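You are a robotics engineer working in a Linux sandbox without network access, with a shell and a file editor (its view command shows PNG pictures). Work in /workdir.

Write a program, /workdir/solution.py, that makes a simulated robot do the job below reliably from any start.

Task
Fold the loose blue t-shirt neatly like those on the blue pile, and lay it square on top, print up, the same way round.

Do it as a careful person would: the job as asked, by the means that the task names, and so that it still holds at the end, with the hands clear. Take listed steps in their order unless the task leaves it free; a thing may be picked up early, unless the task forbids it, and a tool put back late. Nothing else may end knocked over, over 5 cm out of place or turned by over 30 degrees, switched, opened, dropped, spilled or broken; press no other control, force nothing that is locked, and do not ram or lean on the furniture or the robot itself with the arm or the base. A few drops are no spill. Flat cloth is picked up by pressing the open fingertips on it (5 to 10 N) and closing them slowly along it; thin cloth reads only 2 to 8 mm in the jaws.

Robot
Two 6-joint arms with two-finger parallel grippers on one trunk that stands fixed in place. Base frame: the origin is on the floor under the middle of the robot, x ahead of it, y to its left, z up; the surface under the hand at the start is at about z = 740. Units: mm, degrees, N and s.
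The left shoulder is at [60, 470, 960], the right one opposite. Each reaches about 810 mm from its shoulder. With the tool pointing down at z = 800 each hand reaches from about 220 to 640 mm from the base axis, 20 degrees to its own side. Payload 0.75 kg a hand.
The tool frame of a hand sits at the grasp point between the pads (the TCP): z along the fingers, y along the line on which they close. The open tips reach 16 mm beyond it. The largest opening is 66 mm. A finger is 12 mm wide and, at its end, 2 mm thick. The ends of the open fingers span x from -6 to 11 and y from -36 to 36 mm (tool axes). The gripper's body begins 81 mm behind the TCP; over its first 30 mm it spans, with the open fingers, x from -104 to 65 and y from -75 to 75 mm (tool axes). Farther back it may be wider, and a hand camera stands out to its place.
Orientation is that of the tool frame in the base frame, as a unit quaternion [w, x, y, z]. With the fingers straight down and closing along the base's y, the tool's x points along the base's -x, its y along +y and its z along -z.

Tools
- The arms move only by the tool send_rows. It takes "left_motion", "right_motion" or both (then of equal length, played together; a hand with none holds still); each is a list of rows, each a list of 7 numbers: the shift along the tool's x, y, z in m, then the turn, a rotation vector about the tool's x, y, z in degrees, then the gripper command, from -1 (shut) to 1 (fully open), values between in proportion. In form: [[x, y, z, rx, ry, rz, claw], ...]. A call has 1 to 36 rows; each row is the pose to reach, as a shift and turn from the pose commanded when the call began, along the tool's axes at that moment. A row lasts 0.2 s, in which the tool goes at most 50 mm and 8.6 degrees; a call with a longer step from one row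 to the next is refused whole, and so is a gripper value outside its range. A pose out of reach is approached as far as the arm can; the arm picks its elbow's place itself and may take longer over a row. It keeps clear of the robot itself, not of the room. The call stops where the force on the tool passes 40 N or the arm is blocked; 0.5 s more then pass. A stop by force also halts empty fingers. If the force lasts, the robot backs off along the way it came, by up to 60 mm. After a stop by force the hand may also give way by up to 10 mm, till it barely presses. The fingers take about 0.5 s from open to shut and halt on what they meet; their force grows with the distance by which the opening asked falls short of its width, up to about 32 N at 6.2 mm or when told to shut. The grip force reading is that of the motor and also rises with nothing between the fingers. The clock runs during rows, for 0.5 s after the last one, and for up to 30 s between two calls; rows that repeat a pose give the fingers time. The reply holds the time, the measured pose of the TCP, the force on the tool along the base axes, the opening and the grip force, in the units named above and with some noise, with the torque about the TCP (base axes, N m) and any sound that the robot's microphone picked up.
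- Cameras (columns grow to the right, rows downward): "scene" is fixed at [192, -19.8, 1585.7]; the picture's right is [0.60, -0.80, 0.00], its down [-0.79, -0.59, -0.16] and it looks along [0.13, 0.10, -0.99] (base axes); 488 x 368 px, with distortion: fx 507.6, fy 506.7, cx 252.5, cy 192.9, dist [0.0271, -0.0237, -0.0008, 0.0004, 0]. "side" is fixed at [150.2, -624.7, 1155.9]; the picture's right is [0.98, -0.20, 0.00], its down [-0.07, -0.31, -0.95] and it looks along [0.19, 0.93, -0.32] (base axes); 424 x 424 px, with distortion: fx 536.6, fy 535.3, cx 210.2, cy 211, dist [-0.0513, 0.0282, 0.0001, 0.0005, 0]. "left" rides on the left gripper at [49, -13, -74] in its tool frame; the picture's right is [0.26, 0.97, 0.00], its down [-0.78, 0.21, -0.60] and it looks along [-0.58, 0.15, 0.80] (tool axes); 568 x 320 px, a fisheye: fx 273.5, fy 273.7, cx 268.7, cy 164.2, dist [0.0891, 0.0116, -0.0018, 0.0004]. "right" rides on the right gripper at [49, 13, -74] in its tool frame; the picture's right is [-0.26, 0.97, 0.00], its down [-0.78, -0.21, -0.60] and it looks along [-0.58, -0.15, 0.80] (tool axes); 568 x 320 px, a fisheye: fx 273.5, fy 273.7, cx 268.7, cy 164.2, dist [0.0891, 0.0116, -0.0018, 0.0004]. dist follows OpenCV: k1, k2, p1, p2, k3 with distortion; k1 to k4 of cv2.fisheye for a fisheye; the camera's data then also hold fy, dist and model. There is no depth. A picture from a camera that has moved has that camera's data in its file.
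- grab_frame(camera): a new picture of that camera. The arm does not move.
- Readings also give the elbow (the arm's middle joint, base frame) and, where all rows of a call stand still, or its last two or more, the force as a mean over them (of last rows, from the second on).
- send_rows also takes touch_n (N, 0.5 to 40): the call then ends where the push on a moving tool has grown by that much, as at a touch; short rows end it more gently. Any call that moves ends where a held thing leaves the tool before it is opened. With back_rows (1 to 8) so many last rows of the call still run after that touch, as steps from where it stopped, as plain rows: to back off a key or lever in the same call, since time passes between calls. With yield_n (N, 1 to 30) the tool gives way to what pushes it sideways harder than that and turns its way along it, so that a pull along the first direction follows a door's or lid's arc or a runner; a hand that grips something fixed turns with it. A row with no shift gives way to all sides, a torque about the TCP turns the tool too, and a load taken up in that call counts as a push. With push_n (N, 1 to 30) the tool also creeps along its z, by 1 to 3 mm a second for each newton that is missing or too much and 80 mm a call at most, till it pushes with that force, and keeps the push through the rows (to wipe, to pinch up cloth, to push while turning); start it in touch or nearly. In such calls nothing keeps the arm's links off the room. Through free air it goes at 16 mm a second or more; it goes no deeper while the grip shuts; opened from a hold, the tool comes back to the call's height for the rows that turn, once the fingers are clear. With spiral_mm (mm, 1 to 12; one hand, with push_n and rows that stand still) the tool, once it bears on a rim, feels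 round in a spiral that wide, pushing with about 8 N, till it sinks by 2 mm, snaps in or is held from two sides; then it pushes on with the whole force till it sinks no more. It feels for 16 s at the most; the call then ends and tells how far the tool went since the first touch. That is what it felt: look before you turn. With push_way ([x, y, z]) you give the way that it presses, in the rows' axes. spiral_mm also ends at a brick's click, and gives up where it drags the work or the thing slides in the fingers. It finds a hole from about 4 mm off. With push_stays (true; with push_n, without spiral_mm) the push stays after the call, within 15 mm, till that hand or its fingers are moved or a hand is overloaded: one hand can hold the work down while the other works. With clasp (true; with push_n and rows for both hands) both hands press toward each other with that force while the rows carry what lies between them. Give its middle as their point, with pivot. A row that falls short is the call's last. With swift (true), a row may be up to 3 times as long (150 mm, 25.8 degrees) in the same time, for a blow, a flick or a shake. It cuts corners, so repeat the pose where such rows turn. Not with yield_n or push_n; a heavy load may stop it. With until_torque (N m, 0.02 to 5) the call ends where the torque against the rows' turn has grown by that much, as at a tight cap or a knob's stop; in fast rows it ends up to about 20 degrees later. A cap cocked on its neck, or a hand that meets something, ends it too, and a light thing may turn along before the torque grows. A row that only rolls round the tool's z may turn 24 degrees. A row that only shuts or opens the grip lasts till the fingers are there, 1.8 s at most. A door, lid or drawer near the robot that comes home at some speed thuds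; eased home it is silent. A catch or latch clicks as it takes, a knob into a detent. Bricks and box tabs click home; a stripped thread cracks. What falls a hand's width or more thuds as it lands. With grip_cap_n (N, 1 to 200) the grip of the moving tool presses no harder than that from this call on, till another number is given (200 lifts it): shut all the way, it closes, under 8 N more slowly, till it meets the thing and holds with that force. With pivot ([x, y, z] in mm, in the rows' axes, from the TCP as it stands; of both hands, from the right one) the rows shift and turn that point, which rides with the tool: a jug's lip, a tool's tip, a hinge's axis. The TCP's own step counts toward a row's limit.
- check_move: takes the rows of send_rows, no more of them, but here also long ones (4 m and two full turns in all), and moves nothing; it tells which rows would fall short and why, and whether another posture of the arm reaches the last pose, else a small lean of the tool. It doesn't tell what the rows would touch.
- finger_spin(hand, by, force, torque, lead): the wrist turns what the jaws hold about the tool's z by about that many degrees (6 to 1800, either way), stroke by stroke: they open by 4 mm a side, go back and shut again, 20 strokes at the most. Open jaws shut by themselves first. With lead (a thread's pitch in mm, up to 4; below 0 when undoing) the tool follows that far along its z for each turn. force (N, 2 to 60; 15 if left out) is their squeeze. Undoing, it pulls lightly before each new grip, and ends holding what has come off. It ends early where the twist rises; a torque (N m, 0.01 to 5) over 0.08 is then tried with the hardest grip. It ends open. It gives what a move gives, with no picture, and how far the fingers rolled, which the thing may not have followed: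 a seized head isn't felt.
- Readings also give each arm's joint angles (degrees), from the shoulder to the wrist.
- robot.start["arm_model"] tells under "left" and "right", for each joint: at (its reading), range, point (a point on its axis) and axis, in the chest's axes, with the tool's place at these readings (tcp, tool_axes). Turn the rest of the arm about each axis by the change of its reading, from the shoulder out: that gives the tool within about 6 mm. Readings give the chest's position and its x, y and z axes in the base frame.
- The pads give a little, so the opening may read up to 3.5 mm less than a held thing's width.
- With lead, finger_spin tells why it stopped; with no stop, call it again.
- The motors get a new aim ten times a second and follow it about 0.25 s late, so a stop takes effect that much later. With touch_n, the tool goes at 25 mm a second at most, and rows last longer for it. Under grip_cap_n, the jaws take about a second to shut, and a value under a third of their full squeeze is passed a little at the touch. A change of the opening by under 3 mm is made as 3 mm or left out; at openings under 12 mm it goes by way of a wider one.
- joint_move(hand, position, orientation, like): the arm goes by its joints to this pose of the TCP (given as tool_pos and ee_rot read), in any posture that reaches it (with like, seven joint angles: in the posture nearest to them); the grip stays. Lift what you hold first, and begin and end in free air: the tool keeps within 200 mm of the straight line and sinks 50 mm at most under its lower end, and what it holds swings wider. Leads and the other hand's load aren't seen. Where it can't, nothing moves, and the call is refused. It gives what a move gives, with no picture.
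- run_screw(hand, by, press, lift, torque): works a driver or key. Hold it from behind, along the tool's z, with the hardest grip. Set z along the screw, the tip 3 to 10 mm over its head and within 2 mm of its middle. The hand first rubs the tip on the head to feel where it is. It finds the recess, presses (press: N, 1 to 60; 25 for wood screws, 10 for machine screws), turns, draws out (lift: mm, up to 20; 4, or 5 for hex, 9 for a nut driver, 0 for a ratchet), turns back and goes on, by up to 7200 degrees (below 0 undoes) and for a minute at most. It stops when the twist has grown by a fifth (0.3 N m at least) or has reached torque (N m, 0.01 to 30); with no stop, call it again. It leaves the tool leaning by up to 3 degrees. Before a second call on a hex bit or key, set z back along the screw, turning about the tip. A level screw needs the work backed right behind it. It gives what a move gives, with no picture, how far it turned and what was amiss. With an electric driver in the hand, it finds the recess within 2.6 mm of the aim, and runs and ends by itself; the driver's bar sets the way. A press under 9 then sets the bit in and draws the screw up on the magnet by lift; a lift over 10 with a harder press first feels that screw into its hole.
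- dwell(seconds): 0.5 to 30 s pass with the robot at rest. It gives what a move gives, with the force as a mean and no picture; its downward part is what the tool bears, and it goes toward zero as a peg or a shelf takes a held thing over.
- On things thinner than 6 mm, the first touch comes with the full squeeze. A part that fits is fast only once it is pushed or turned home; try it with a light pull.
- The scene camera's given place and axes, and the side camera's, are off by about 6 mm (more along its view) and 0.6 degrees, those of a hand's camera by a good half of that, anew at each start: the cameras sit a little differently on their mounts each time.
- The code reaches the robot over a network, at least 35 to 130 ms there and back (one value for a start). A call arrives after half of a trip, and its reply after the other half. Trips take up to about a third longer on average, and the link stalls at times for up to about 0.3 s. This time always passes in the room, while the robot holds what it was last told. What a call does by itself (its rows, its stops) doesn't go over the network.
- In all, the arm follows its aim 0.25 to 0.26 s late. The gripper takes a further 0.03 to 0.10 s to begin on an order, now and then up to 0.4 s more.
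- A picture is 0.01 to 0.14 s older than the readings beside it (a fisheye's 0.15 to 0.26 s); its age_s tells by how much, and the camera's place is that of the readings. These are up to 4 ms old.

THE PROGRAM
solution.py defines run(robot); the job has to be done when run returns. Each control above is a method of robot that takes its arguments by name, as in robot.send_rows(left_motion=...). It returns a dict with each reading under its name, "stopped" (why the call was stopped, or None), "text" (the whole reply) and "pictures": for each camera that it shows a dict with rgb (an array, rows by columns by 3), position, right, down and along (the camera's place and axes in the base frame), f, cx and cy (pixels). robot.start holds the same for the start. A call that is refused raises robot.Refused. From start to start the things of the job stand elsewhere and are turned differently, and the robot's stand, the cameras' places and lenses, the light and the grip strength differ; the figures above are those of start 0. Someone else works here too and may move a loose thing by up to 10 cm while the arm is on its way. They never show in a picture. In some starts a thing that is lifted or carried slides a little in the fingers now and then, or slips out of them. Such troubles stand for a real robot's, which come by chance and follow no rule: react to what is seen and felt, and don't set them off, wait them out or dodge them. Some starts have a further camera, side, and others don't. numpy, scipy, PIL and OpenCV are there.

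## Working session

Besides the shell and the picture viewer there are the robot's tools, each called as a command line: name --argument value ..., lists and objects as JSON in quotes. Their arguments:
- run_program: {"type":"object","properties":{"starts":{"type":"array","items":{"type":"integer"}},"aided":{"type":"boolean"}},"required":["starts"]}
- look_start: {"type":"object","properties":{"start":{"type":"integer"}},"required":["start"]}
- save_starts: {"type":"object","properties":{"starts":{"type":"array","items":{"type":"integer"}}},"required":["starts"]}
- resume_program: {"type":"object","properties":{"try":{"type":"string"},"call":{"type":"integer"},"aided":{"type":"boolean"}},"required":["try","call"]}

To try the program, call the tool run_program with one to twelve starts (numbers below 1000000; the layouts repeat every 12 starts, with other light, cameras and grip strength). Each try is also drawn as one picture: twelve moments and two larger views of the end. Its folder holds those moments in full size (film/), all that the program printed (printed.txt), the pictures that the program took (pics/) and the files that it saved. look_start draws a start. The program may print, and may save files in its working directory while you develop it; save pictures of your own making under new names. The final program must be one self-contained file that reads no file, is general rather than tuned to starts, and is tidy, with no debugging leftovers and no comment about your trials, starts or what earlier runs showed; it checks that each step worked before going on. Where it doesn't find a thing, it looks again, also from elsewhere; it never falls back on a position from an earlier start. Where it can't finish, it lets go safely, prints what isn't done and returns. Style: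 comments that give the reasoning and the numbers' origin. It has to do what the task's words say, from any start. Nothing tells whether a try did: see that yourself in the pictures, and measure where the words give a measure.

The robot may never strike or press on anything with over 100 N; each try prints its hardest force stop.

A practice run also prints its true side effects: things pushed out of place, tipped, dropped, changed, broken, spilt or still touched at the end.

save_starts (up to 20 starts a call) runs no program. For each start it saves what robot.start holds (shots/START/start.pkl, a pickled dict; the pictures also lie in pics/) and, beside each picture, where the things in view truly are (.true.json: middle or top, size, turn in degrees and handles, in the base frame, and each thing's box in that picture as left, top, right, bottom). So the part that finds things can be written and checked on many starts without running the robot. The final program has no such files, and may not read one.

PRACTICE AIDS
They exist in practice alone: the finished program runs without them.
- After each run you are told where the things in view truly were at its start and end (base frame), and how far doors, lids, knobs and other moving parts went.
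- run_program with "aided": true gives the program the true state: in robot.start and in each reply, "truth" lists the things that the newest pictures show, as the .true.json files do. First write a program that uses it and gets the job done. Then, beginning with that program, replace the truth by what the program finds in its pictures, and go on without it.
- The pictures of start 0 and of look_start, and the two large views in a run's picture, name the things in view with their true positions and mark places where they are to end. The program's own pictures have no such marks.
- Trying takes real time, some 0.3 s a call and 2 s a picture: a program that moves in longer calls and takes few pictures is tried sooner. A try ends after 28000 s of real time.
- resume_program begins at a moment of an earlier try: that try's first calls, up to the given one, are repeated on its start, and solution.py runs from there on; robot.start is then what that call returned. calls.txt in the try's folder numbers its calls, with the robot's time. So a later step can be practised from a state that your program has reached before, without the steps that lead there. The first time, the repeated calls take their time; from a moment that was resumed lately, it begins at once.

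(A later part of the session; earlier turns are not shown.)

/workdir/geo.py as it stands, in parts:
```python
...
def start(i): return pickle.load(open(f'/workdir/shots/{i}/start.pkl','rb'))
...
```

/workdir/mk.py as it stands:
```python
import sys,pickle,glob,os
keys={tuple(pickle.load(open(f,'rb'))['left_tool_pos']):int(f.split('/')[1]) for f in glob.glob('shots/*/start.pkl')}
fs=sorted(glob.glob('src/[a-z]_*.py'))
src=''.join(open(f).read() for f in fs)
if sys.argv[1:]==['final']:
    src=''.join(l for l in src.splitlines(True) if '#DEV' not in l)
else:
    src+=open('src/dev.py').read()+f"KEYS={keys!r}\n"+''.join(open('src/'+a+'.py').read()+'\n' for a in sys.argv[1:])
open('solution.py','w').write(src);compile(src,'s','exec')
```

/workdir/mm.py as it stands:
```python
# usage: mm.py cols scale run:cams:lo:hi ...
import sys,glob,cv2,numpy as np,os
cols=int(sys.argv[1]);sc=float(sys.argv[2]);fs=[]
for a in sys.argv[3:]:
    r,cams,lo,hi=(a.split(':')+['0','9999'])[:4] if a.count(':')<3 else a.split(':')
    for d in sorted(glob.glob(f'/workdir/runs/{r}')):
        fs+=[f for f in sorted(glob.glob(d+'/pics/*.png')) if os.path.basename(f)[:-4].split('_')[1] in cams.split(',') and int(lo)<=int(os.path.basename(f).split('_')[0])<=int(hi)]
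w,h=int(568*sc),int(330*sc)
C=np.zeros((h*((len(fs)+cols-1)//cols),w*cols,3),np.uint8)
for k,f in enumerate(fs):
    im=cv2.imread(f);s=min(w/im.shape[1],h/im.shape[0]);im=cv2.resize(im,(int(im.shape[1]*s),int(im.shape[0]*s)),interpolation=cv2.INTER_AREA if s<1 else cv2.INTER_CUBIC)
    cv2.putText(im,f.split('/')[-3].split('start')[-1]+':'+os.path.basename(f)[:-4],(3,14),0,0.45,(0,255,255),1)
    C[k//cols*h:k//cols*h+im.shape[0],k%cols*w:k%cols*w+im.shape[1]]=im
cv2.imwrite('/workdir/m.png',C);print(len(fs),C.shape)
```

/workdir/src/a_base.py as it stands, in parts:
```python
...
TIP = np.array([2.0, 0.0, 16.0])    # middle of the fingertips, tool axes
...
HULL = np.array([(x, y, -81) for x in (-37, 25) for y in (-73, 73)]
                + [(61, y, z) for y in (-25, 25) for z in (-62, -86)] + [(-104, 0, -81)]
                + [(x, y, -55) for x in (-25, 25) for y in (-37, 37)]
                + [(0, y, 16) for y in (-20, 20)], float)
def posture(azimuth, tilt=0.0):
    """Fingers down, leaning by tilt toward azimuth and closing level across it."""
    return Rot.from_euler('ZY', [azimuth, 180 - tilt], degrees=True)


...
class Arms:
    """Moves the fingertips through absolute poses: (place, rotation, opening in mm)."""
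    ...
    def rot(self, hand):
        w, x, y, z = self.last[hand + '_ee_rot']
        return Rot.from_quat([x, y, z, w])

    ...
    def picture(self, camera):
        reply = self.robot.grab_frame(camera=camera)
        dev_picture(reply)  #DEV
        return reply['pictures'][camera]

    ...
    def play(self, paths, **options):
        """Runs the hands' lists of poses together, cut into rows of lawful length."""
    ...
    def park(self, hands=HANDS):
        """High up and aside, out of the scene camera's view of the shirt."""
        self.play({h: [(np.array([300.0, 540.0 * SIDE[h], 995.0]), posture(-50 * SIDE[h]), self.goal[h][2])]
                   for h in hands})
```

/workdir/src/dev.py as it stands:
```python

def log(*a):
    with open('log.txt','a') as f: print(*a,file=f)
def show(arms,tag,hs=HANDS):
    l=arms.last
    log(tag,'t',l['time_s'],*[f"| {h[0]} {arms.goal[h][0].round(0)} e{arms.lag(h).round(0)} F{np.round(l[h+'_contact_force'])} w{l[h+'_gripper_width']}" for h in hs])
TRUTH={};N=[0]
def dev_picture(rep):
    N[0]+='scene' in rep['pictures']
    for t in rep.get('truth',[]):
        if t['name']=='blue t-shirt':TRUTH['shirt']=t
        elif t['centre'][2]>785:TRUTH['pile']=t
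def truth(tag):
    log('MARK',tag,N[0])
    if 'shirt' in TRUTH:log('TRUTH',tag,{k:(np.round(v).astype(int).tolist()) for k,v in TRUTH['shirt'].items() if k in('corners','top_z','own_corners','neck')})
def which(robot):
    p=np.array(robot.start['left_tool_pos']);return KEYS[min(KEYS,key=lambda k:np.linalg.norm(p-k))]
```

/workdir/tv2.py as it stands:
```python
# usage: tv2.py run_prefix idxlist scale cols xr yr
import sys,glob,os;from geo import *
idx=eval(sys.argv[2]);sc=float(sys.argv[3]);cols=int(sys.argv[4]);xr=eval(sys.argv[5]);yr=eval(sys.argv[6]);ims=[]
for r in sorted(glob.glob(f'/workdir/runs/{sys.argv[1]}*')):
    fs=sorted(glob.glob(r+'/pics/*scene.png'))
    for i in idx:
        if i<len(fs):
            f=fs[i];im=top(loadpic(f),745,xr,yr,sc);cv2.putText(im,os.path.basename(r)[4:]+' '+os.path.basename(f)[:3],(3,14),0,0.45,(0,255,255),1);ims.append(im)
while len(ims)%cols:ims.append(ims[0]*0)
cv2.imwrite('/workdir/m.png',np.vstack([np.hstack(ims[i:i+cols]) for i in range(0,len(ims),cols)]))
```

View /workdir/m.png

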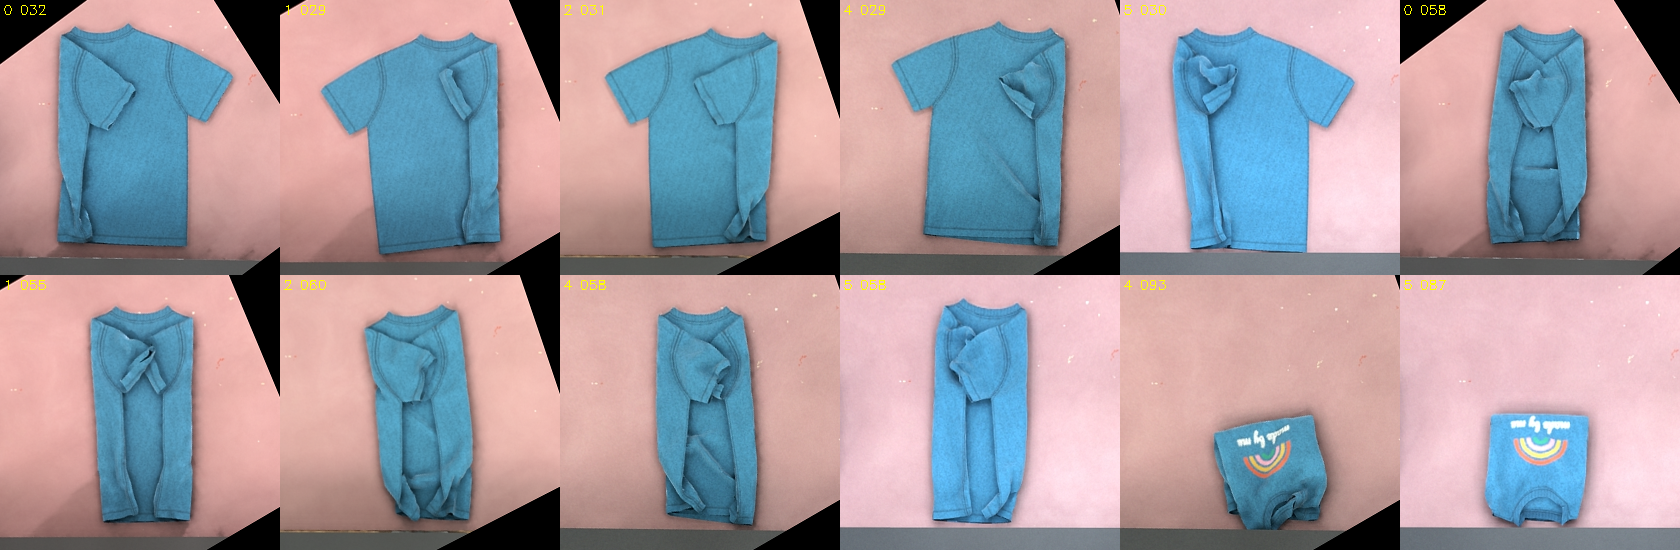

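```bash
cd /workdir && for i in 4 5; do echo == $i; grep -v brush runs/020_start$i/log.txt | cut -c1-170; done; python tv2.py "020_start[024]" "[1,2,4,5]" 1.5 4 "(170,700)" "(-290,290)"
```

```text
== 4
{'a': 28, 'spare': 12, 'x0': 208, 'inner': 140, 'end': 185, 'land': -5}
shirt [222.  62.] -3.5 0.99
aim left [0. 6.] 4 1.0 lag [1. 0. 5.] tilt 14.0
aim right [-3. -9.] -2 1.0 lag [1. 3. 7.] tilt 0.0
down t 9.3 | l [239. -87. 735.] e[ 4. -5. 14.] F[-0.  0. 12.] w48.3 | r [ 522. -199.  728.] e[ 2.  4. 12.] F[-11.  -7.  12.] w43.5
shut t 10.7 | l [239. -87. 735.] e[ 2. -5. 12.] F[-5. 11.  9.] w1.9 | r [ 522. -199.  728.] e[ 4.  7. 12.] F[-11.  -7.  11.] w2.7
SHORT ["left hand out of reach, approached as far as the arm can: row 11 (row 11: the arm would meet the robot's body; short by 11.0 mm and 4.0 degrees)"] {'left': (array
drag t 13.5 | l [ 251. -185.  761.] e[0. 0. 0.] F[ 6. -8.  3.] w1.9 | r [ 526. -287.  759.] e[ -4.   3. -11.] F[16.  6. -6.] w2.4
end t 17.4 | l [ 251. -103.  764.] e[-12.  -2.  -2.] F[-8. 20.  3.] w1.9 | r [526. -63. 762.] e[3. 2. 5.] F[1. 0. 4.] w2.4
felt t 20.8 | l [ 251. -103.  740.] e[-9. -8.  9.] F[  5. -12.  11.] w1.9 | r [526. -63. 734.] e[ 4.  4. 10.] F[8. 7. 9.] w2.4
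locate [215. -52.] -4.0 0.97
first [102.  98.  94.]
MARK first 4
TRUTH first {'corners': [[210, -165, 742], [631, -173, 744], [582, 167, 741], [230, 106, 742]], 'top_z': 774, 'own_corners': [[209, -127, 753], [229, 101, 752], [582, 167
aim right [ 1. -5.] 4 0.99 lag [1. 2. 4.] tilt 18.0
aim left [-3.  5.] 2 0.99 lag [-9. -7. -2.] tilt 2.0
down t 39.1 | r [252.  92. 729.] e[ 3.  5. 14.] F[ -5. -12.  13.] w48.1 | l [555. 167. 732.] e[ -6. -10.  10.] F[-8.  6. 15.] w43.5
shut t 44.7 | r [252.  92. 729.] e[ 4.  7. 14.] F[-0. -2. 12.] w3.8 | l [555. 167. 732.] e[ -6. -16.  10.] F[-1. -0. 14.] w4.1
drag t 46.7 | l [526. 213. 759.] e[-15. -10. -15.] F[14. -8. -3.] w4.1 | r [237. 130. 759.] e[ 3. -2.  0.] F[ -8. -19.   3.] w3.8
end t 50.5 | l [526. -14. 762.] e[-10.  -6.  -2.] F[ 3. -2.  3.] w3.8 | r [237.  36. 762.] e[1. 1. 3.] F[2. 4. 2.] w3.8
felt t 54.7 | r [237.  36. 735.] e[ 2.  2. 10.] F[ -6. -12.  12.] w3.8 | l [526. -14. 734.] e[ -6. -10.  11.] F[ 3. -4. 11.] w4.1
strip [209. -26.] 3.7 len 430.0 w [176, 191, 194, 187, 173]
MARK second 6
TRUTH second {'corners': [[200, -114, 744], [626, -86, 743], [621, 77, 746], [221, 58, 753]], 'top_z': 776, 'own_corners': [[202, -78, 754], [227, -16, 759], [524, -65, 7
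corners [array([414.,  83.]), array([406., -82.])]
aim left [ -1. -14.] 6 0.97 lag [-5.  0.  4.] tilt 36.0
aim right [ -3. -18.] 2 0.96 lag [-1. -1.  3.] tilt 36.0
aim left [-4. -5.] 6 0.97 lag [-4.  3.  0.] tilt 36.0
aim right [-2. -4.] 4 0.98 lag [-0.  1. -4.] tilt 36.0
aim left [-13.  11.] 2 0.93 lag [-12.  -4.  -9.] tilt 30.0
aim right [-9. -6.] 0 0.97 lag [-1.  0.  1.] tilt 32.0
aim left [ 1. -1.] 2 0.96 lag [-12.  -5. -12.] tilt 24.0
down t 77.4 | l [606.  88. 735.] e[ -7. -11.   9.] F[-12.   8.  14.] w40.0 | r [600. -80. 735.] e[ 2.  4. 10.] F[-13.  -8.  11.] w40.0
shut t 78.4 | l [606.  88. 735.] e[-11. -18.   8.] F[-10.   6.  12.] w3.5 | r [600. -80. 735.] e[-1. 10. 11.] F[-15.  -9.  10.] w3.5
land t 83.8 | l [234.  15. 772.] e[-8. -3.  4.] F[ 3. -2.  4.] w3.5 | r [ 248. -108.  772.] e[4. 3. 4.] F[2. 1. 4.] w3.2
felt t 87.0 | l [234.  15. 746.] e[-8. -6. 12.] F[-3.  8. 18.] w3.5 | r [ 248. -108.  737.] e[0. 4. 8.] F[-5. -8. 14.] w3.2
MARK half 8
TRUTH half {'corners': [[211, -125, 751], [418, -113, 755], [374, 82, 762], [184, 11, 751]], 'top_z': 784, 'own_corners': [[211, -93, 745], [239, -11, 749], [314, -59, 74
== 5
{'a': 28, 'spare': 12, 'x0': 208, 'inner': 148, 'end': 185, 'land': -5}
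shirt [223. -88.] 5.0 0.96
aim right [-1.  5.] 0 0.99 lag [6. 1. 4.] tilt 14.0
aim left [-11.   7.] 8 0.98 lag [-1. -4.  5.] tilt 0.0
down t 9.8 | r [229.  70. 729.] e[ 5.  3. 14.] F[ -4. -13.  16.] w48.6 | l [511. 179. 728.] e[ 2. -5. 13.] F[-9.  6. 14.] w43.5
shut t 11.7 | r [229.  70. 729.] e[ 5.  6. 14.] F[-2. -6. 12.] w3.2 | l [511. 179. 728.] e[ 3. -8. 14.] F[-6.  4. 11.] w2.7
drag t 14.9 | l [518. 285. 759.] e[ -4.  -2. -12.] F[15. -6. -5.] w2.5 | r [235. 210. 759.] e[4. 0. 2.] F[-1. -2.  4.] w3.1
end t 18.8 | l [518.  61. 762.] e[ 1. -1.  3.] F[-9.  8.  4.] w2.5 | r [235. 112. 762.] e[1. 1. 1.] F[1. 4. 3.] w2.9
felt t 22.2 | r [235. 112. 734.] e[ 3.  5. 10.] F[ 5. 12. 12.] w2.9 | l [518.  61. 736.] e[ 3. -4.  9.] F[ 12. -11.   8.] w2.5
locate [202.  68.] 1.0 0.89
first [ 66.  87. 100.]
MARK first 4
TRUTH first {'corners': [[194, -89, 742], [541, -176, 741], [619, 159, 746], [200, 141, 752]], 'top_z': 780, 'own_corners': [[194, -89, 742], [211, 76, 761], [555, 60, 76
aim left [-14.   9.] 0 0.99 lag [3. 1. 5.] tilt 14.0
aim right [-17.  -5.] -6 0.99 lag [ 2. -0.  8.] tilt 0.0
aim left [-5. -1.] 0 1.0 lag [  2.   4. -13.] tilt 14.0
aim right [-2. -0.] -6 0.99 lag [ -1.  -4. -10.] tilt 0.0
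down t 40.2 | l [211. -81. 735.] e[ 4. -2.  9.] F[-4. 13. 12.] w47.7 | r [ 507. -157.  728.] e[ 4.  2. 12.] F[-9. -6. 15.] w43.5
shut t 42.2 | l [211. -81. 735.] e[ 4. -6.  9.] F[ 3. -6.  9.] w2.8 | r [ 507. -157.  728.] e[ 6.  8. 13.] F[ 6.  5. 12.] w2.9
drag t 44.3 | l [ 217. -127.  759.] e[1. 1. 2.] F[-3.  7.  2.] w2.8 | r [ 509. -214.  759.] e[ -3.   3. -11.] F[12.  7. -6.] w2.8
end t 48.0 | l [217. -37. 762.] e[ 2. -3.  3.] F[ 1. -2.  2.] w2.7 | r [509.  22. 762.] e[1. 1. 6.] F[1. 2. 4.] w2.8
felt t 50.5 | l [217. -37. 739.] e[ 3. -5. 10.] F[ 0. -1.  6.] w2.7 | r [509.  22. 743.] e[2. 3. 9.] F[1. 1. 8.] w2.8
strip [206.  11.] -2.1 len 443.0 w [162, 185, 188, 184, 180]
MARK second 6
TRUTH second {'corners': [[205, -58, 744], [623, -86, 745], [626, 74, 751], [208, 96, 742]], 'top_z': 774, 'own_corners': [[207, -10, 756], [215, 26, 754], [562, -17, 746
corners [array([430.,  75.]), array([428., -86.])]
aim left [-7.  3.] 2 0.95 lag [-1.  3.  2.] tilt 36.0
aim right [-0. -2.] 0 0.98 lag [-2. -5.  2.] tilt 36.0
aim left [-12.   0.] -2 0.96 lag [-3. -4. -2.] tilt 44.0
aim right [-12.   5.] 0 0.99 lag [-2. -1. -2.] tilt 34.0
down t 71.4 | l [617.  66. 735.] e[ 1. -6. 13.] F[-10.   5.  11.] w38.9 | r [610. -74. 735.] e[ 1.  4. 12.] F[-11.  -7.  11.] w38.8
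shut t 73.3 | l [617.  66. 735.] e[ -1. -10.  12.] F[-11.   6.   9.] w2.2 | r [610. -74. 735.] e[-0. 10. 12.] F[-12.  -7.   9.] w3.4
land t 78.7 | l [217.  64. 772.] e[ 4. -5.  6.] F[ 2. -1.  4.] w2.2 | r [222. -51. 772.] e[ 3. -0.  5.] F[2. 1. 4.] w3.2
felt t 81.0 | l [217.  64. 741.] e[ 2. -3.  8.] F[-3.  6. 10.] w2.1 | r [222. -51. 740.] e[1. 2. 9.] F[-4. -7. 14.] w3.1
MARK half 8
TRUTH half {'corners': [[406, -91, 756], [412, 97, 747], [216, 97, 742], [208, -69, 760]], 'top_z': 779, 'own_corners': [[230, 3, 748], [221, 27, 752], [343, 37, 755], [3
```

View /workdir/m.png

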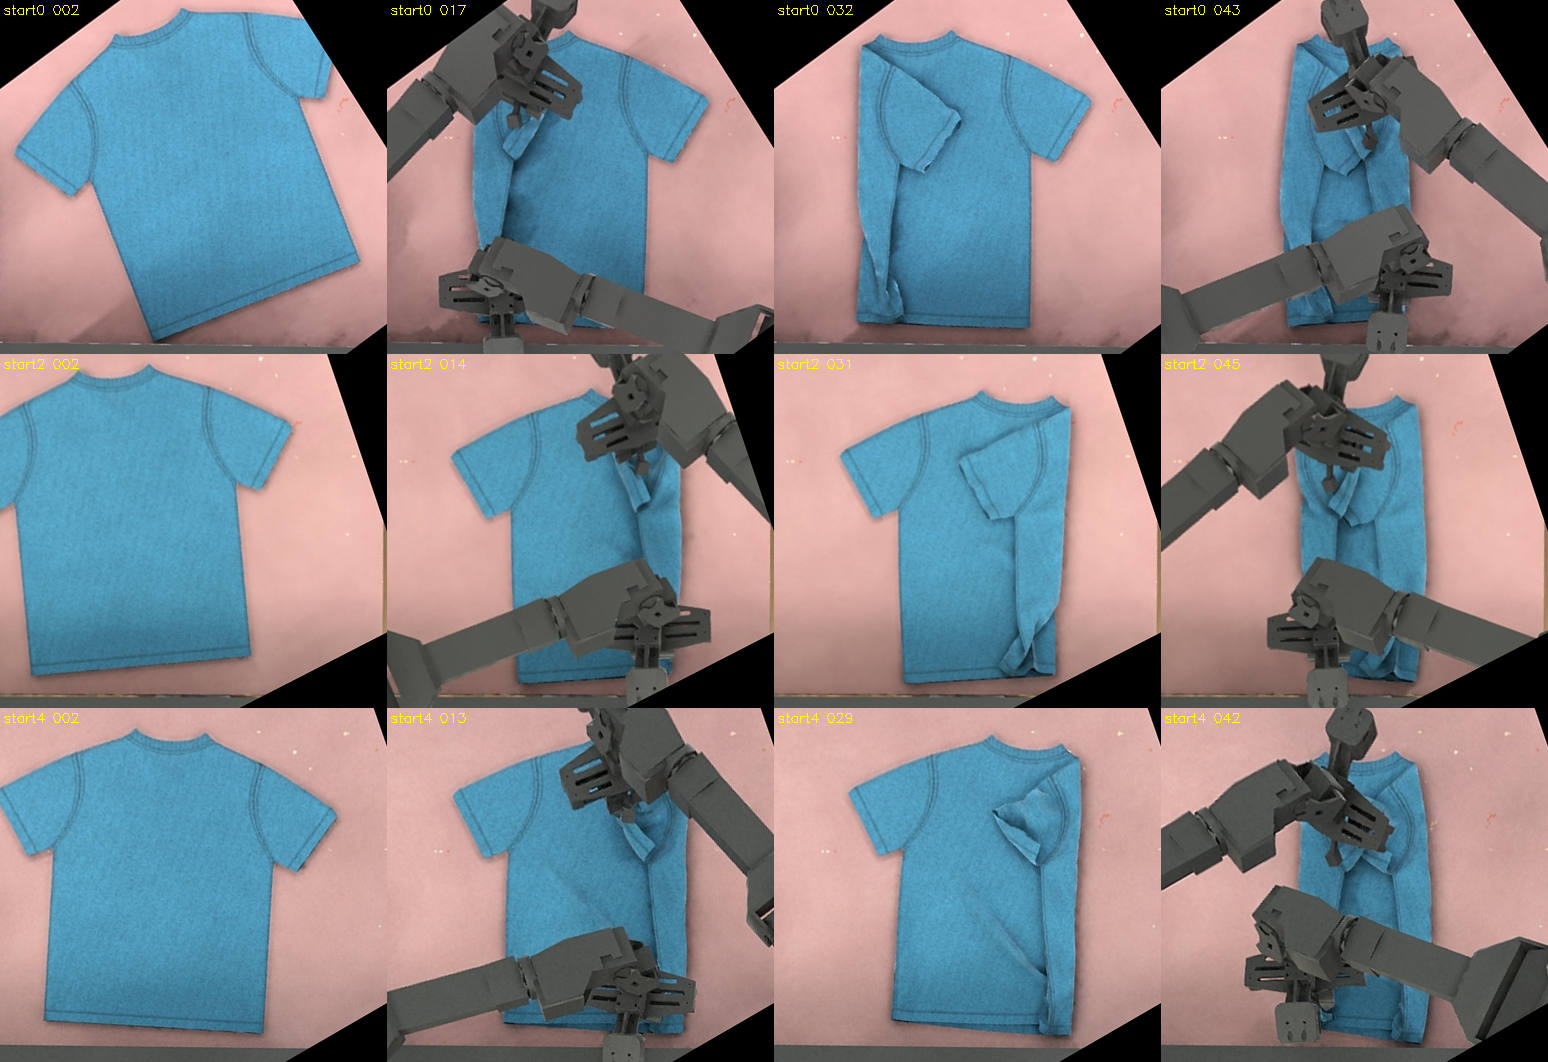

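```bash
cd /workdir && cat > src/p1.py <<'EOF'
VAR={}
import re
def rows_of(arms,h,poses):
    tip0,rot0,_=arms.goal[h];back,tcp0=rot0.inv(),tip0-rot0.apply(TIP)
    return [[*(back.apply(tip-rot.apply(TIP)-tcp0)/1000).tolist(),*(back*rot).as_rotvec(degrees=True).tolist(),0.4] for tip,rot in poses]
def run(robot):
    arms=Arms(robot);arms.park();h='left'
    arms.play({h:[(np.array([330,150,900.]),posture(-140,10),48)]})
    xs=np.arange(290,165,-5);first=True
    for az in (-90,-110,-130,-150,-180):
      for tilt in (0,14,28,40):
        out=[]
        for y in (100,0,-60,-100,-130,-160,-200):
            P=[(np.array([x,y,745.]),posture(az,tilt)) for x in xs]
            r=robot.check_move(left_motion=rows_of(arms,h,P))
            if first or (az,tilt,y)==(-150,14,-100):log({k:v for k,v in r.items() if k!='pictures'});first=False
            with open('raw.txt','a') as f:print(az,tilt,y,r['text'].replace('\n',' / '),file=f)
    # what is the base after a short row
    arms.play({h:[(np.array([260,-100,800.]),posture(-150,14),48)]});show(arms,'a',[h])
    g=arms.goal[h]
    r=robot.send_rows(left_motion=rows_of(arms,h,[(np.array([x,-100,800.]),posture(-150,14)) for x in (240,220,200,185)]));log(r['text'])
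    arms.last=r;arms.goal[h]=(np.array([185,-100,800.]),posture(-150,14),48);show(arms,'b',[h])
    arms.play({h:[(np.array([260,-100,800.]),posture(-150,14),48)]});show(arms,'c',[h]);log(arms.last['text'])
    arms.picture('scene');arms.picture('side')
EOF
python mk.py p1
```

```text
(no output)
```

run_program --starts '[0]' --aided true

```text
start 0: the program ran to its end; ended at 21 s after 147 calls; force stops 0; side effects: none; picture: runs/021_start0/film.png
truly, at the start (base frame, mm): blue t-shirt middle [457.0, -1.0, 742.0], its own corners (two of the hem, then the upper outer ends) [[304.0, -242.0, 742.0], [180.0, 67.0, 742.0], [469.0, 276.0, 743.0], [657.0, -192.0, 743.0]], the middle of its top edge [645.0, 75.0, 742.0], 100% lying open; folded blue t-shirt middle [363.0, 419.0, 792.0], turned -88.0 degrees; folded blue t-shirt middle [376.0, 420.0, 771.0], turned -87.0 degrees; folded blue t-shirt middle [369.0, 423.0, 750.0], turned -90.0 degrees
truly, at the end (base frame, mm): blue t-shirt middle [457.0, -1.0, 742.0], its own corners (two of the hem, then the upper outer ends) [[304.0, -242.0, 742.0], [180.0, 67.0, 742.0], [469.0, 276.0, 743.0], [657.0, -192.0, 743.0]], the middle of its top edge [645.0, 75.0, 742.0], 100% lying open
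```

```bash
cd /workdir && cut -c1-900 runs/021_start0/log.txt; sed -n '1p;50p;95p' runs/021_start0/raw.txt | cut -c1-700
```

```text
{'stopped': None, 'text': "left hand would fall short: row 15, 16, 17, 18, 19, 20, 21, 22, 23, 24, 25 (row 15: the arm would meet the robot's body; short by 7.0 mm and 0.0 degrees; no clear posture reaches the last pose from here)", 'left hand would fall short': "row 15, 16, 17, 18, 19, 20, 21, 22, 23, 24, 25 (row 15: the arm would meet the robot's body; short by 7.0 mm and 0.0 degrees; no clear posture reaches the last pose from here)", 'truth': [{'name': 'blue t-shirt', 'centre': [457.0, -1.0, 742.0], 'corners': [[304.0, -242.0, 742.0], [657.0, -192.0, 743.0], [469.0, 276.0, 743.0], [180.0, 67.0, 742.0]], 'top_z': 748.0, 'own_corners': [[304.0, -242.0, 742.0], [180.0, 67.0, 742.0], [469.0, 276.0, 743.0], [657.0, -192.0, 743.0]], 'lies_open': 1.0, 'neck': [645.0, 75.0, 742.0]}, {'name': 'folded blue t-shirt', 'centre': [363.0, 419.0, 792.0], 'size': [189.0, 229.0, 21.0], 'yaw': -88.0, '
{'stopped': None, 'text': 'left hand would fall short: row 1, 2, 3, 4, 18, 19, 20, 21, 22, 23, 24, 25 (row 1: joint 2 at its end (1 is at the shoulder); short by 14.0 mm and 1.0 degrees; no clear posture reaches the last pose from here)', 'left hand would fall short': 'row 1, 2, 3, 4, 18, 19, 20, 21, 22, 23, 24, 25 (row 1: joint 2 at its end (1 is at the shoulder); short by 14.0 mm and 1.0 degrees; no clear posture reaches the last pose from here)', 'truth': [{'name': 'blue t-shirt', 'centre': [457.0, -1.0, 742.0], 'corners': [[304.0, -242.0, 742.0], [657.0, -192.0, 743.0], [469.0, 276.0, 743.0], [180.0, 67.0, 742.0]], 'top_z': 748.0, 'own_corners': [[304.0, -242.0, 742.0], [180.0, 67.0, 742.0], [469.0, 276.0, 743.0], [657.0, -192.0, 743.0]], 'lies_open':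 1.0, 'neck': [645.0, 75.0, 742.0]}, {'name': 'folded blue t-shirt', 'centre': [363.0, 419.0, 792.0], 'size': [189.0, 229.0, 21.0], 'ya
a t 18.3 | l [ 260. -100.  800.] e[-0.  1.  0.] F[-7. 16.  0.] w48.0
time_s: 19.7
left_tool_pos: [202.0, -94.9, 801.5]
left_ee_rot: [0.019, 0.959, 0.257, -0.114]
left_contact_force: [6.1, -21.1, -3.6]
left_torque: [0.13, -0.04, -0.09]
left_gripper_width: 45.0
left_grasp_force: 0.1
left_joint angles: [71.4, 57.6, 0.0, 46.7, 13.6, 74.6, -82.1]
left_elbow: [151.0, 200.1, 1070.1]
left hand out of reach, approached as far as the arm can: row 4 (row 4: the arm would meet the robot's body; short by 14.0 mm and 0.0 degrees)
right_tool_pos: [300.0, -535.5, 1008.5]
right_ee_rot: [0.004, -0.423, 0.906, 0.008]
right_contact_force: [0.5, 0.4, 0.8]
right_torque: [-0.05, 0.1, 0.02]
right_gripper_width: 66.0
right_grasp_force: 0.1
right_joint angles: [-16.0, -19.8, 0.0, 120.2, 0.9, 79.8, -66.2]
right_elbow: [16.0, -457.2, 1261.9]
left joints allow a turn about the tool's z of: [70.0, 0.0]
chest position: [0.1, -0.0, 960.0]
chest axes: [[1.0, 0.0, 0.0], [0.0, 1.0, 0.0], [0.0, 0.0, 1.0]]
b t 19.7 | l [ 185. -100.  800.] e[ 15.   5. -15.] F[  6. -21.  -4.] w45.0
c t 20.7 | l [ 260. -100.  800.] e[20.  3.  1.] F[-8. 16.  0.] w48.0
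time_s: 20.7
left_tool_pos: [281.6, -96.0, 817.5]
left_ee_rot: [0.033, 0.958, 0.262, -0.115]
left_contact_force: [-7.5, 15.7, 0.5]
left_torque: [-0.07, 0.04, 0.05]
left_gripper_width: 48.0
left_grasp_force: 0.0
left_joint angles: [64.2, 69.2, 0.0, 20.8, 13.6, 88.8, -85.3]
left_elbow: [191.1, 199.0, 1010.9]
right_tool_pos: [300.0, -535.5, 1008.5]
right_ee_rot: [0.004, -0.423, 0.906, 0.008]
right_contact_force: [-0.7, 0.9, 1.3]
right_torque: [-0.03, 0.13, 0.0]
right_gripper_width: 66.0
right_grasp_force: 0.0
right_joint angles: [-16.0, -19.8, 0.0, 120.2, 0.9, 79.8, -66.2]
right_elbow: [16.0, -457.2, 1261.9]
left joints allow a turn about the tool's z of: [90.0, -260.0]
chest position: [0.1, -0.0, 960.0]
chest axes: [[1.0, 0.0, 0.0], [0.0, 1.0, 0.0], [0.0, 0.0, 1.0]]
-90 0 100 left hand would fall short: row 15, 16, 17, 18, 19, 20, 21, 22, 23, 24, 25 (row 15: the arm would meet the robot's body; short by 7.0 mm and 0.0 degrees; no clear posture reaches the last pose from here)
-110 40 100 left hand would fall short: row 14, 15, 16, 17, 18, 19, 20, 21, 22, 23, 24, 25 (row 14: the arm would meet the robot's body; short by 6.0 mm and 0.0 degrees; no clear posture reaches the last pose from here)
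-150 14 -100 left hand would fall short: row 1, 2, 3, 4, 18, 19, 20, 21, 22, 23, 24, 25 (row 1: joint 2 at its end (1 is at the shoulder); short by 14.0 mm and 1.0 degrees; no clear posture reaches the last pose from here)
```

```bash
cd /workdir && python - <<'EOF'
import re,numpy as np
xs=np.arange(290,165,-5);T={}
for l in open('runs/021_start0/raw.txt'):
    az,t,y=map(int,l.split()[:3]);m=re.search(r'short: row ([\d, ]+)',l)
    bad=[int(a)-1 for a in m.group(1).replace(',',' ').split()] if m else []
    ok=[x for i,x in enumerate(xs) if i not in bad]
    T.setdefault((az,t),[]).append(f"{min(ok)}-{max(ok)}" if ok else '   -   ')
print('y: 100 0 -60 -100 -130 -160 -200')
for k,v in T.items():print(k,*v)
EOF
python mm.py 2 1.3 "021_start0:scene,side:0:99"
```

```text
y: 100 0 -60 -100 -130 -160 -200
(-90, 0) 225-290 225-290 225-290 225-250    -       -       -   
(-90, 14) 250-290 245-290 225-290 225-290 225-290    -       -   
(-90, 28) 250-290 250-290 250-290 250-290 250-290 250-290    -   
(-90, 40) 250-290 250-290 250-290 250-290 250-290 250-290 250-290
(-110, 0) 230-290 235-290 230-290 230-250    -       -       -   
(-110, 14) 230-290 230-290 225-290 225-290 225-275    -       -   
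(-110, 28) 235-290 230-290 230-290 230-290 230-290 230-285    -   
(-110, 40) 230-290 230-290 230-290 230-290 230-290 230-290 230-245
(-130, 0) 230-290 230-290 230-290 230-250    -       -       -   
(-130, 14) 220-290 220-290 220-290 220-290 220-240    -       -   
(-130, 28) 210-290 210-290 210-290 210-290 210-280 210-220    -   
(-130, 40) 205-290 205-290 205-290 205-290 205-290 205-240    -   
(-150, 0) 225-290 225-290 225-290 225-250    -       -       -   
(-150, 14) 210-290 210-290 210-290 210-270    -       -       -   
(-150, 28) 195-290 195-290 195-290 195-265 195-205    -       -   
(-150, 40) 190-290 190-290 190-290 190-250 190-200    -       -   
(-180, 0) 205-290 205-290 205-290 205-255    -       -       -   
(-180, 14) 185-290 185-290 185-290 185-195    -       -       -   
(-180, 28) 175-290 175-290 175-235    -       -       -       -   
(-180, 40) 170-290 170-280 170-180    -       -       -       -   
2 (429, 1476, 3)
```

View /workdir/m.png

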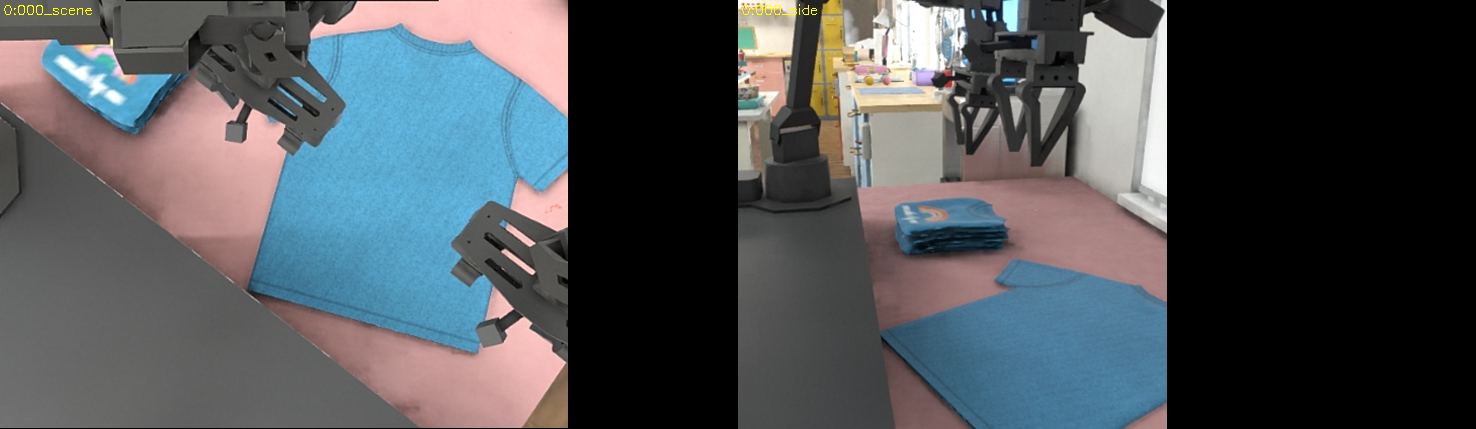

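```bash
cd /workdir && cat > f1.py <<'EOF'
exec(open('src/a_base.py').read())
M={-90:(225,250,250,250),-110:(230,230,230,230),-130:(230,220,210,205),-150:(225,210,195,190),-180:(205,185,175,170)}
def minx(rot,H,z=745,top=830,m=0):
    p=np.array([0,0,z])+rot.apply(H-TIP);low=p[:,2]<top+m
    return 175+m-p[low,0].min()
for az in M: print(az,[(M[az][i],round(minx(posture(az,t),HULL,m=8))) for i,t in enumerate((0,14,28,40))])
print(minx(posture(-150,14),HULL,800,m=8))
EOF
python f1.py; python - <<'EOF'
import pickle
s=pickle.load(open('/workdir/shots/0/start.pkl','rb'));print(s['arm_model'])
EOF
```

```text
-90 [(225, 220), (250, 256), (250, 256), (250, 256)]
-110 [(230, 227), (230, 236), (230, 229), (230, 224)]
-130 [(230, 229), (220, 217), (210, 205), (205, 199)]
-150 [(225, 225), (210, 209), (195, 195), (190, 194)]
-180 [(205, 210), (185, 192), (175, 185), (170, 185)]
194.68060149627698
{'left': {'at': [51.88, 16.18, 0.0, 78.72, 0.12, 86.05, 51.64], 'range': [[-175.0, 175.0], [-104.0, 70.0], [0.0, 0.0], [2.0, 178.0], [-175.0, 175.0], [-105.0, 126.0], [-175.0, 175.0]], 'point': [[60.0, 470.0, -48.0], [60.0, 470.0, 0.0], [60.0, 470.0, 0.0], [146.9, 359.3, 271.5], [269.9, 202.5, 254.5], [331.4, 124.1, 246.0], [330.2, 125.3, 141.2]], 'axis': [[0.0, 0.0, -1.0], [0.7867, 0.6174, 0.0], [0.0, 0.0, 0.0], [0.7867, 0.6174, 0.0], [-0.6151, 0.7838, 0.0853], [0.7866, 0.6175, -0.0021], [0.0118, -0.0117, 0.9999]], 'slides': [False, False, False, False, False, False, False], 'tcp': [329.2, 126.4, 46.2], 'tool_axes': [[-0.9999, 0.0031, 0.0111], [0.0032, 0.9999, 0.0116], [-0.011, 0.0117, -0.9999]]}, 'right': {'at': [50.95, 10.64, 0.0, 76.43, -0.08, 93.83, 50.75], 'range': [[-175.0, 175.0], [-104.0, 70.0], [0.0, 0.0], [2.0, 178.0], [-175.0, 175.0], [-105.0, 126.0], [-175.0, 175.0]], 'point':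 [[60.0, -470.0, -48.1], [60.0, -470.0, 0.0], [60.0, -470.0, 0.0], [131.8, -381.5, 283.8], [257.6, -226.4, 294.1], [320.5, -148.8, 299.2], [319.6, -150.2, 194.4]], 'axis': [[0.0, 0.0, 1.0], [-0.7766, 0.63, 0.0], [0.0, 0.0, 0.0], [-0.7766, 0.63, 0.0], [0.6291, 0.7756, 0.051], [-0.7766, 0.63, -0.0013], [-0.0089, -0.0131, -0.9999]], 'slides': [False, False, False, False, False, False, False], 'tcp': [318.8, -151.5, 99.4], 'tool_axes': [[-1.0, -0.0026, 0.0082], [-0.0028, 0.9999, -0.0131], [-0.0081, -0.0131, -0.9999]]}}
```

```bash
cd /workdir && ls runs/020_start2/pics | grep png | tr '\n' ' '; python mm.py 4 0.7 "020_start2:left:5:30"
```

```text
000_left.png 000_right.png 000_scene.png 000_side.png 002_scene.png 004_left.png 005_right.png 014_scene.png 030_scene.png 031_scene.png 033_right.png 034_left.png 037_right.png 045_scene.png 060_scene.png 062_left.png Traceback (most recent call last):
  File "/workdir/mm.py", line 14, in <module>
    cv2.imwrite('/workdir/m.png',C);print(len(fs),C.shape)
    ~~~~~~~~~~~^^^^^^^^^^^^^^^^^^^^
cv2.error: OpenCV(4.12.0) /io/opencv/modules/imgcodecs/src/loadsave.cpp:1146: error: (-215:Assertion failed) !_img.empty() in function 'imwrite'
```

View /workdir/m.png

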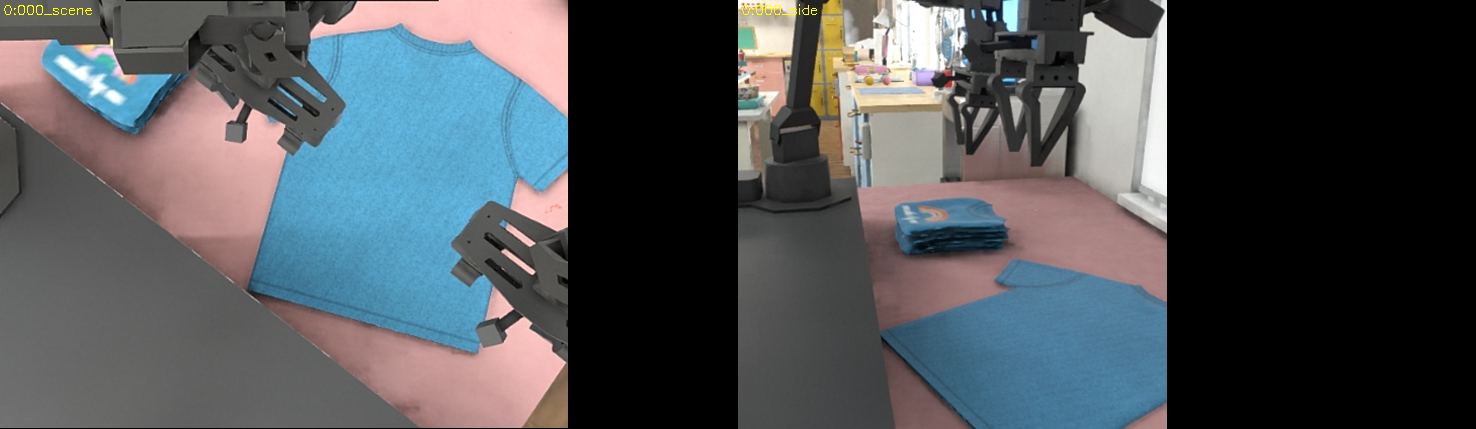

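```bash
cd /workdir && ls runs/020_start4/pics | grep png | tr '\n' ' '; python mm.py 4 0.72 "020_start4:left,right,scene:58:99" "020_start5:left,right,scene:58:99"
```

```text
000_left.png 000_right.png 000_scene.png 000_side.png 002_scene.png 004_left.png 005_right.png 013_scene.png 028_scene.png 029_scene.png 031_right.png 032_left.png 042_scene.png 058_scene.png 060_left.png 061_right.png 063_left.png 064_right.png 069_left.png 070_right.png 073_left.png 078_scene.png 093_scene.png 17 (1185, 1632, 3)
```

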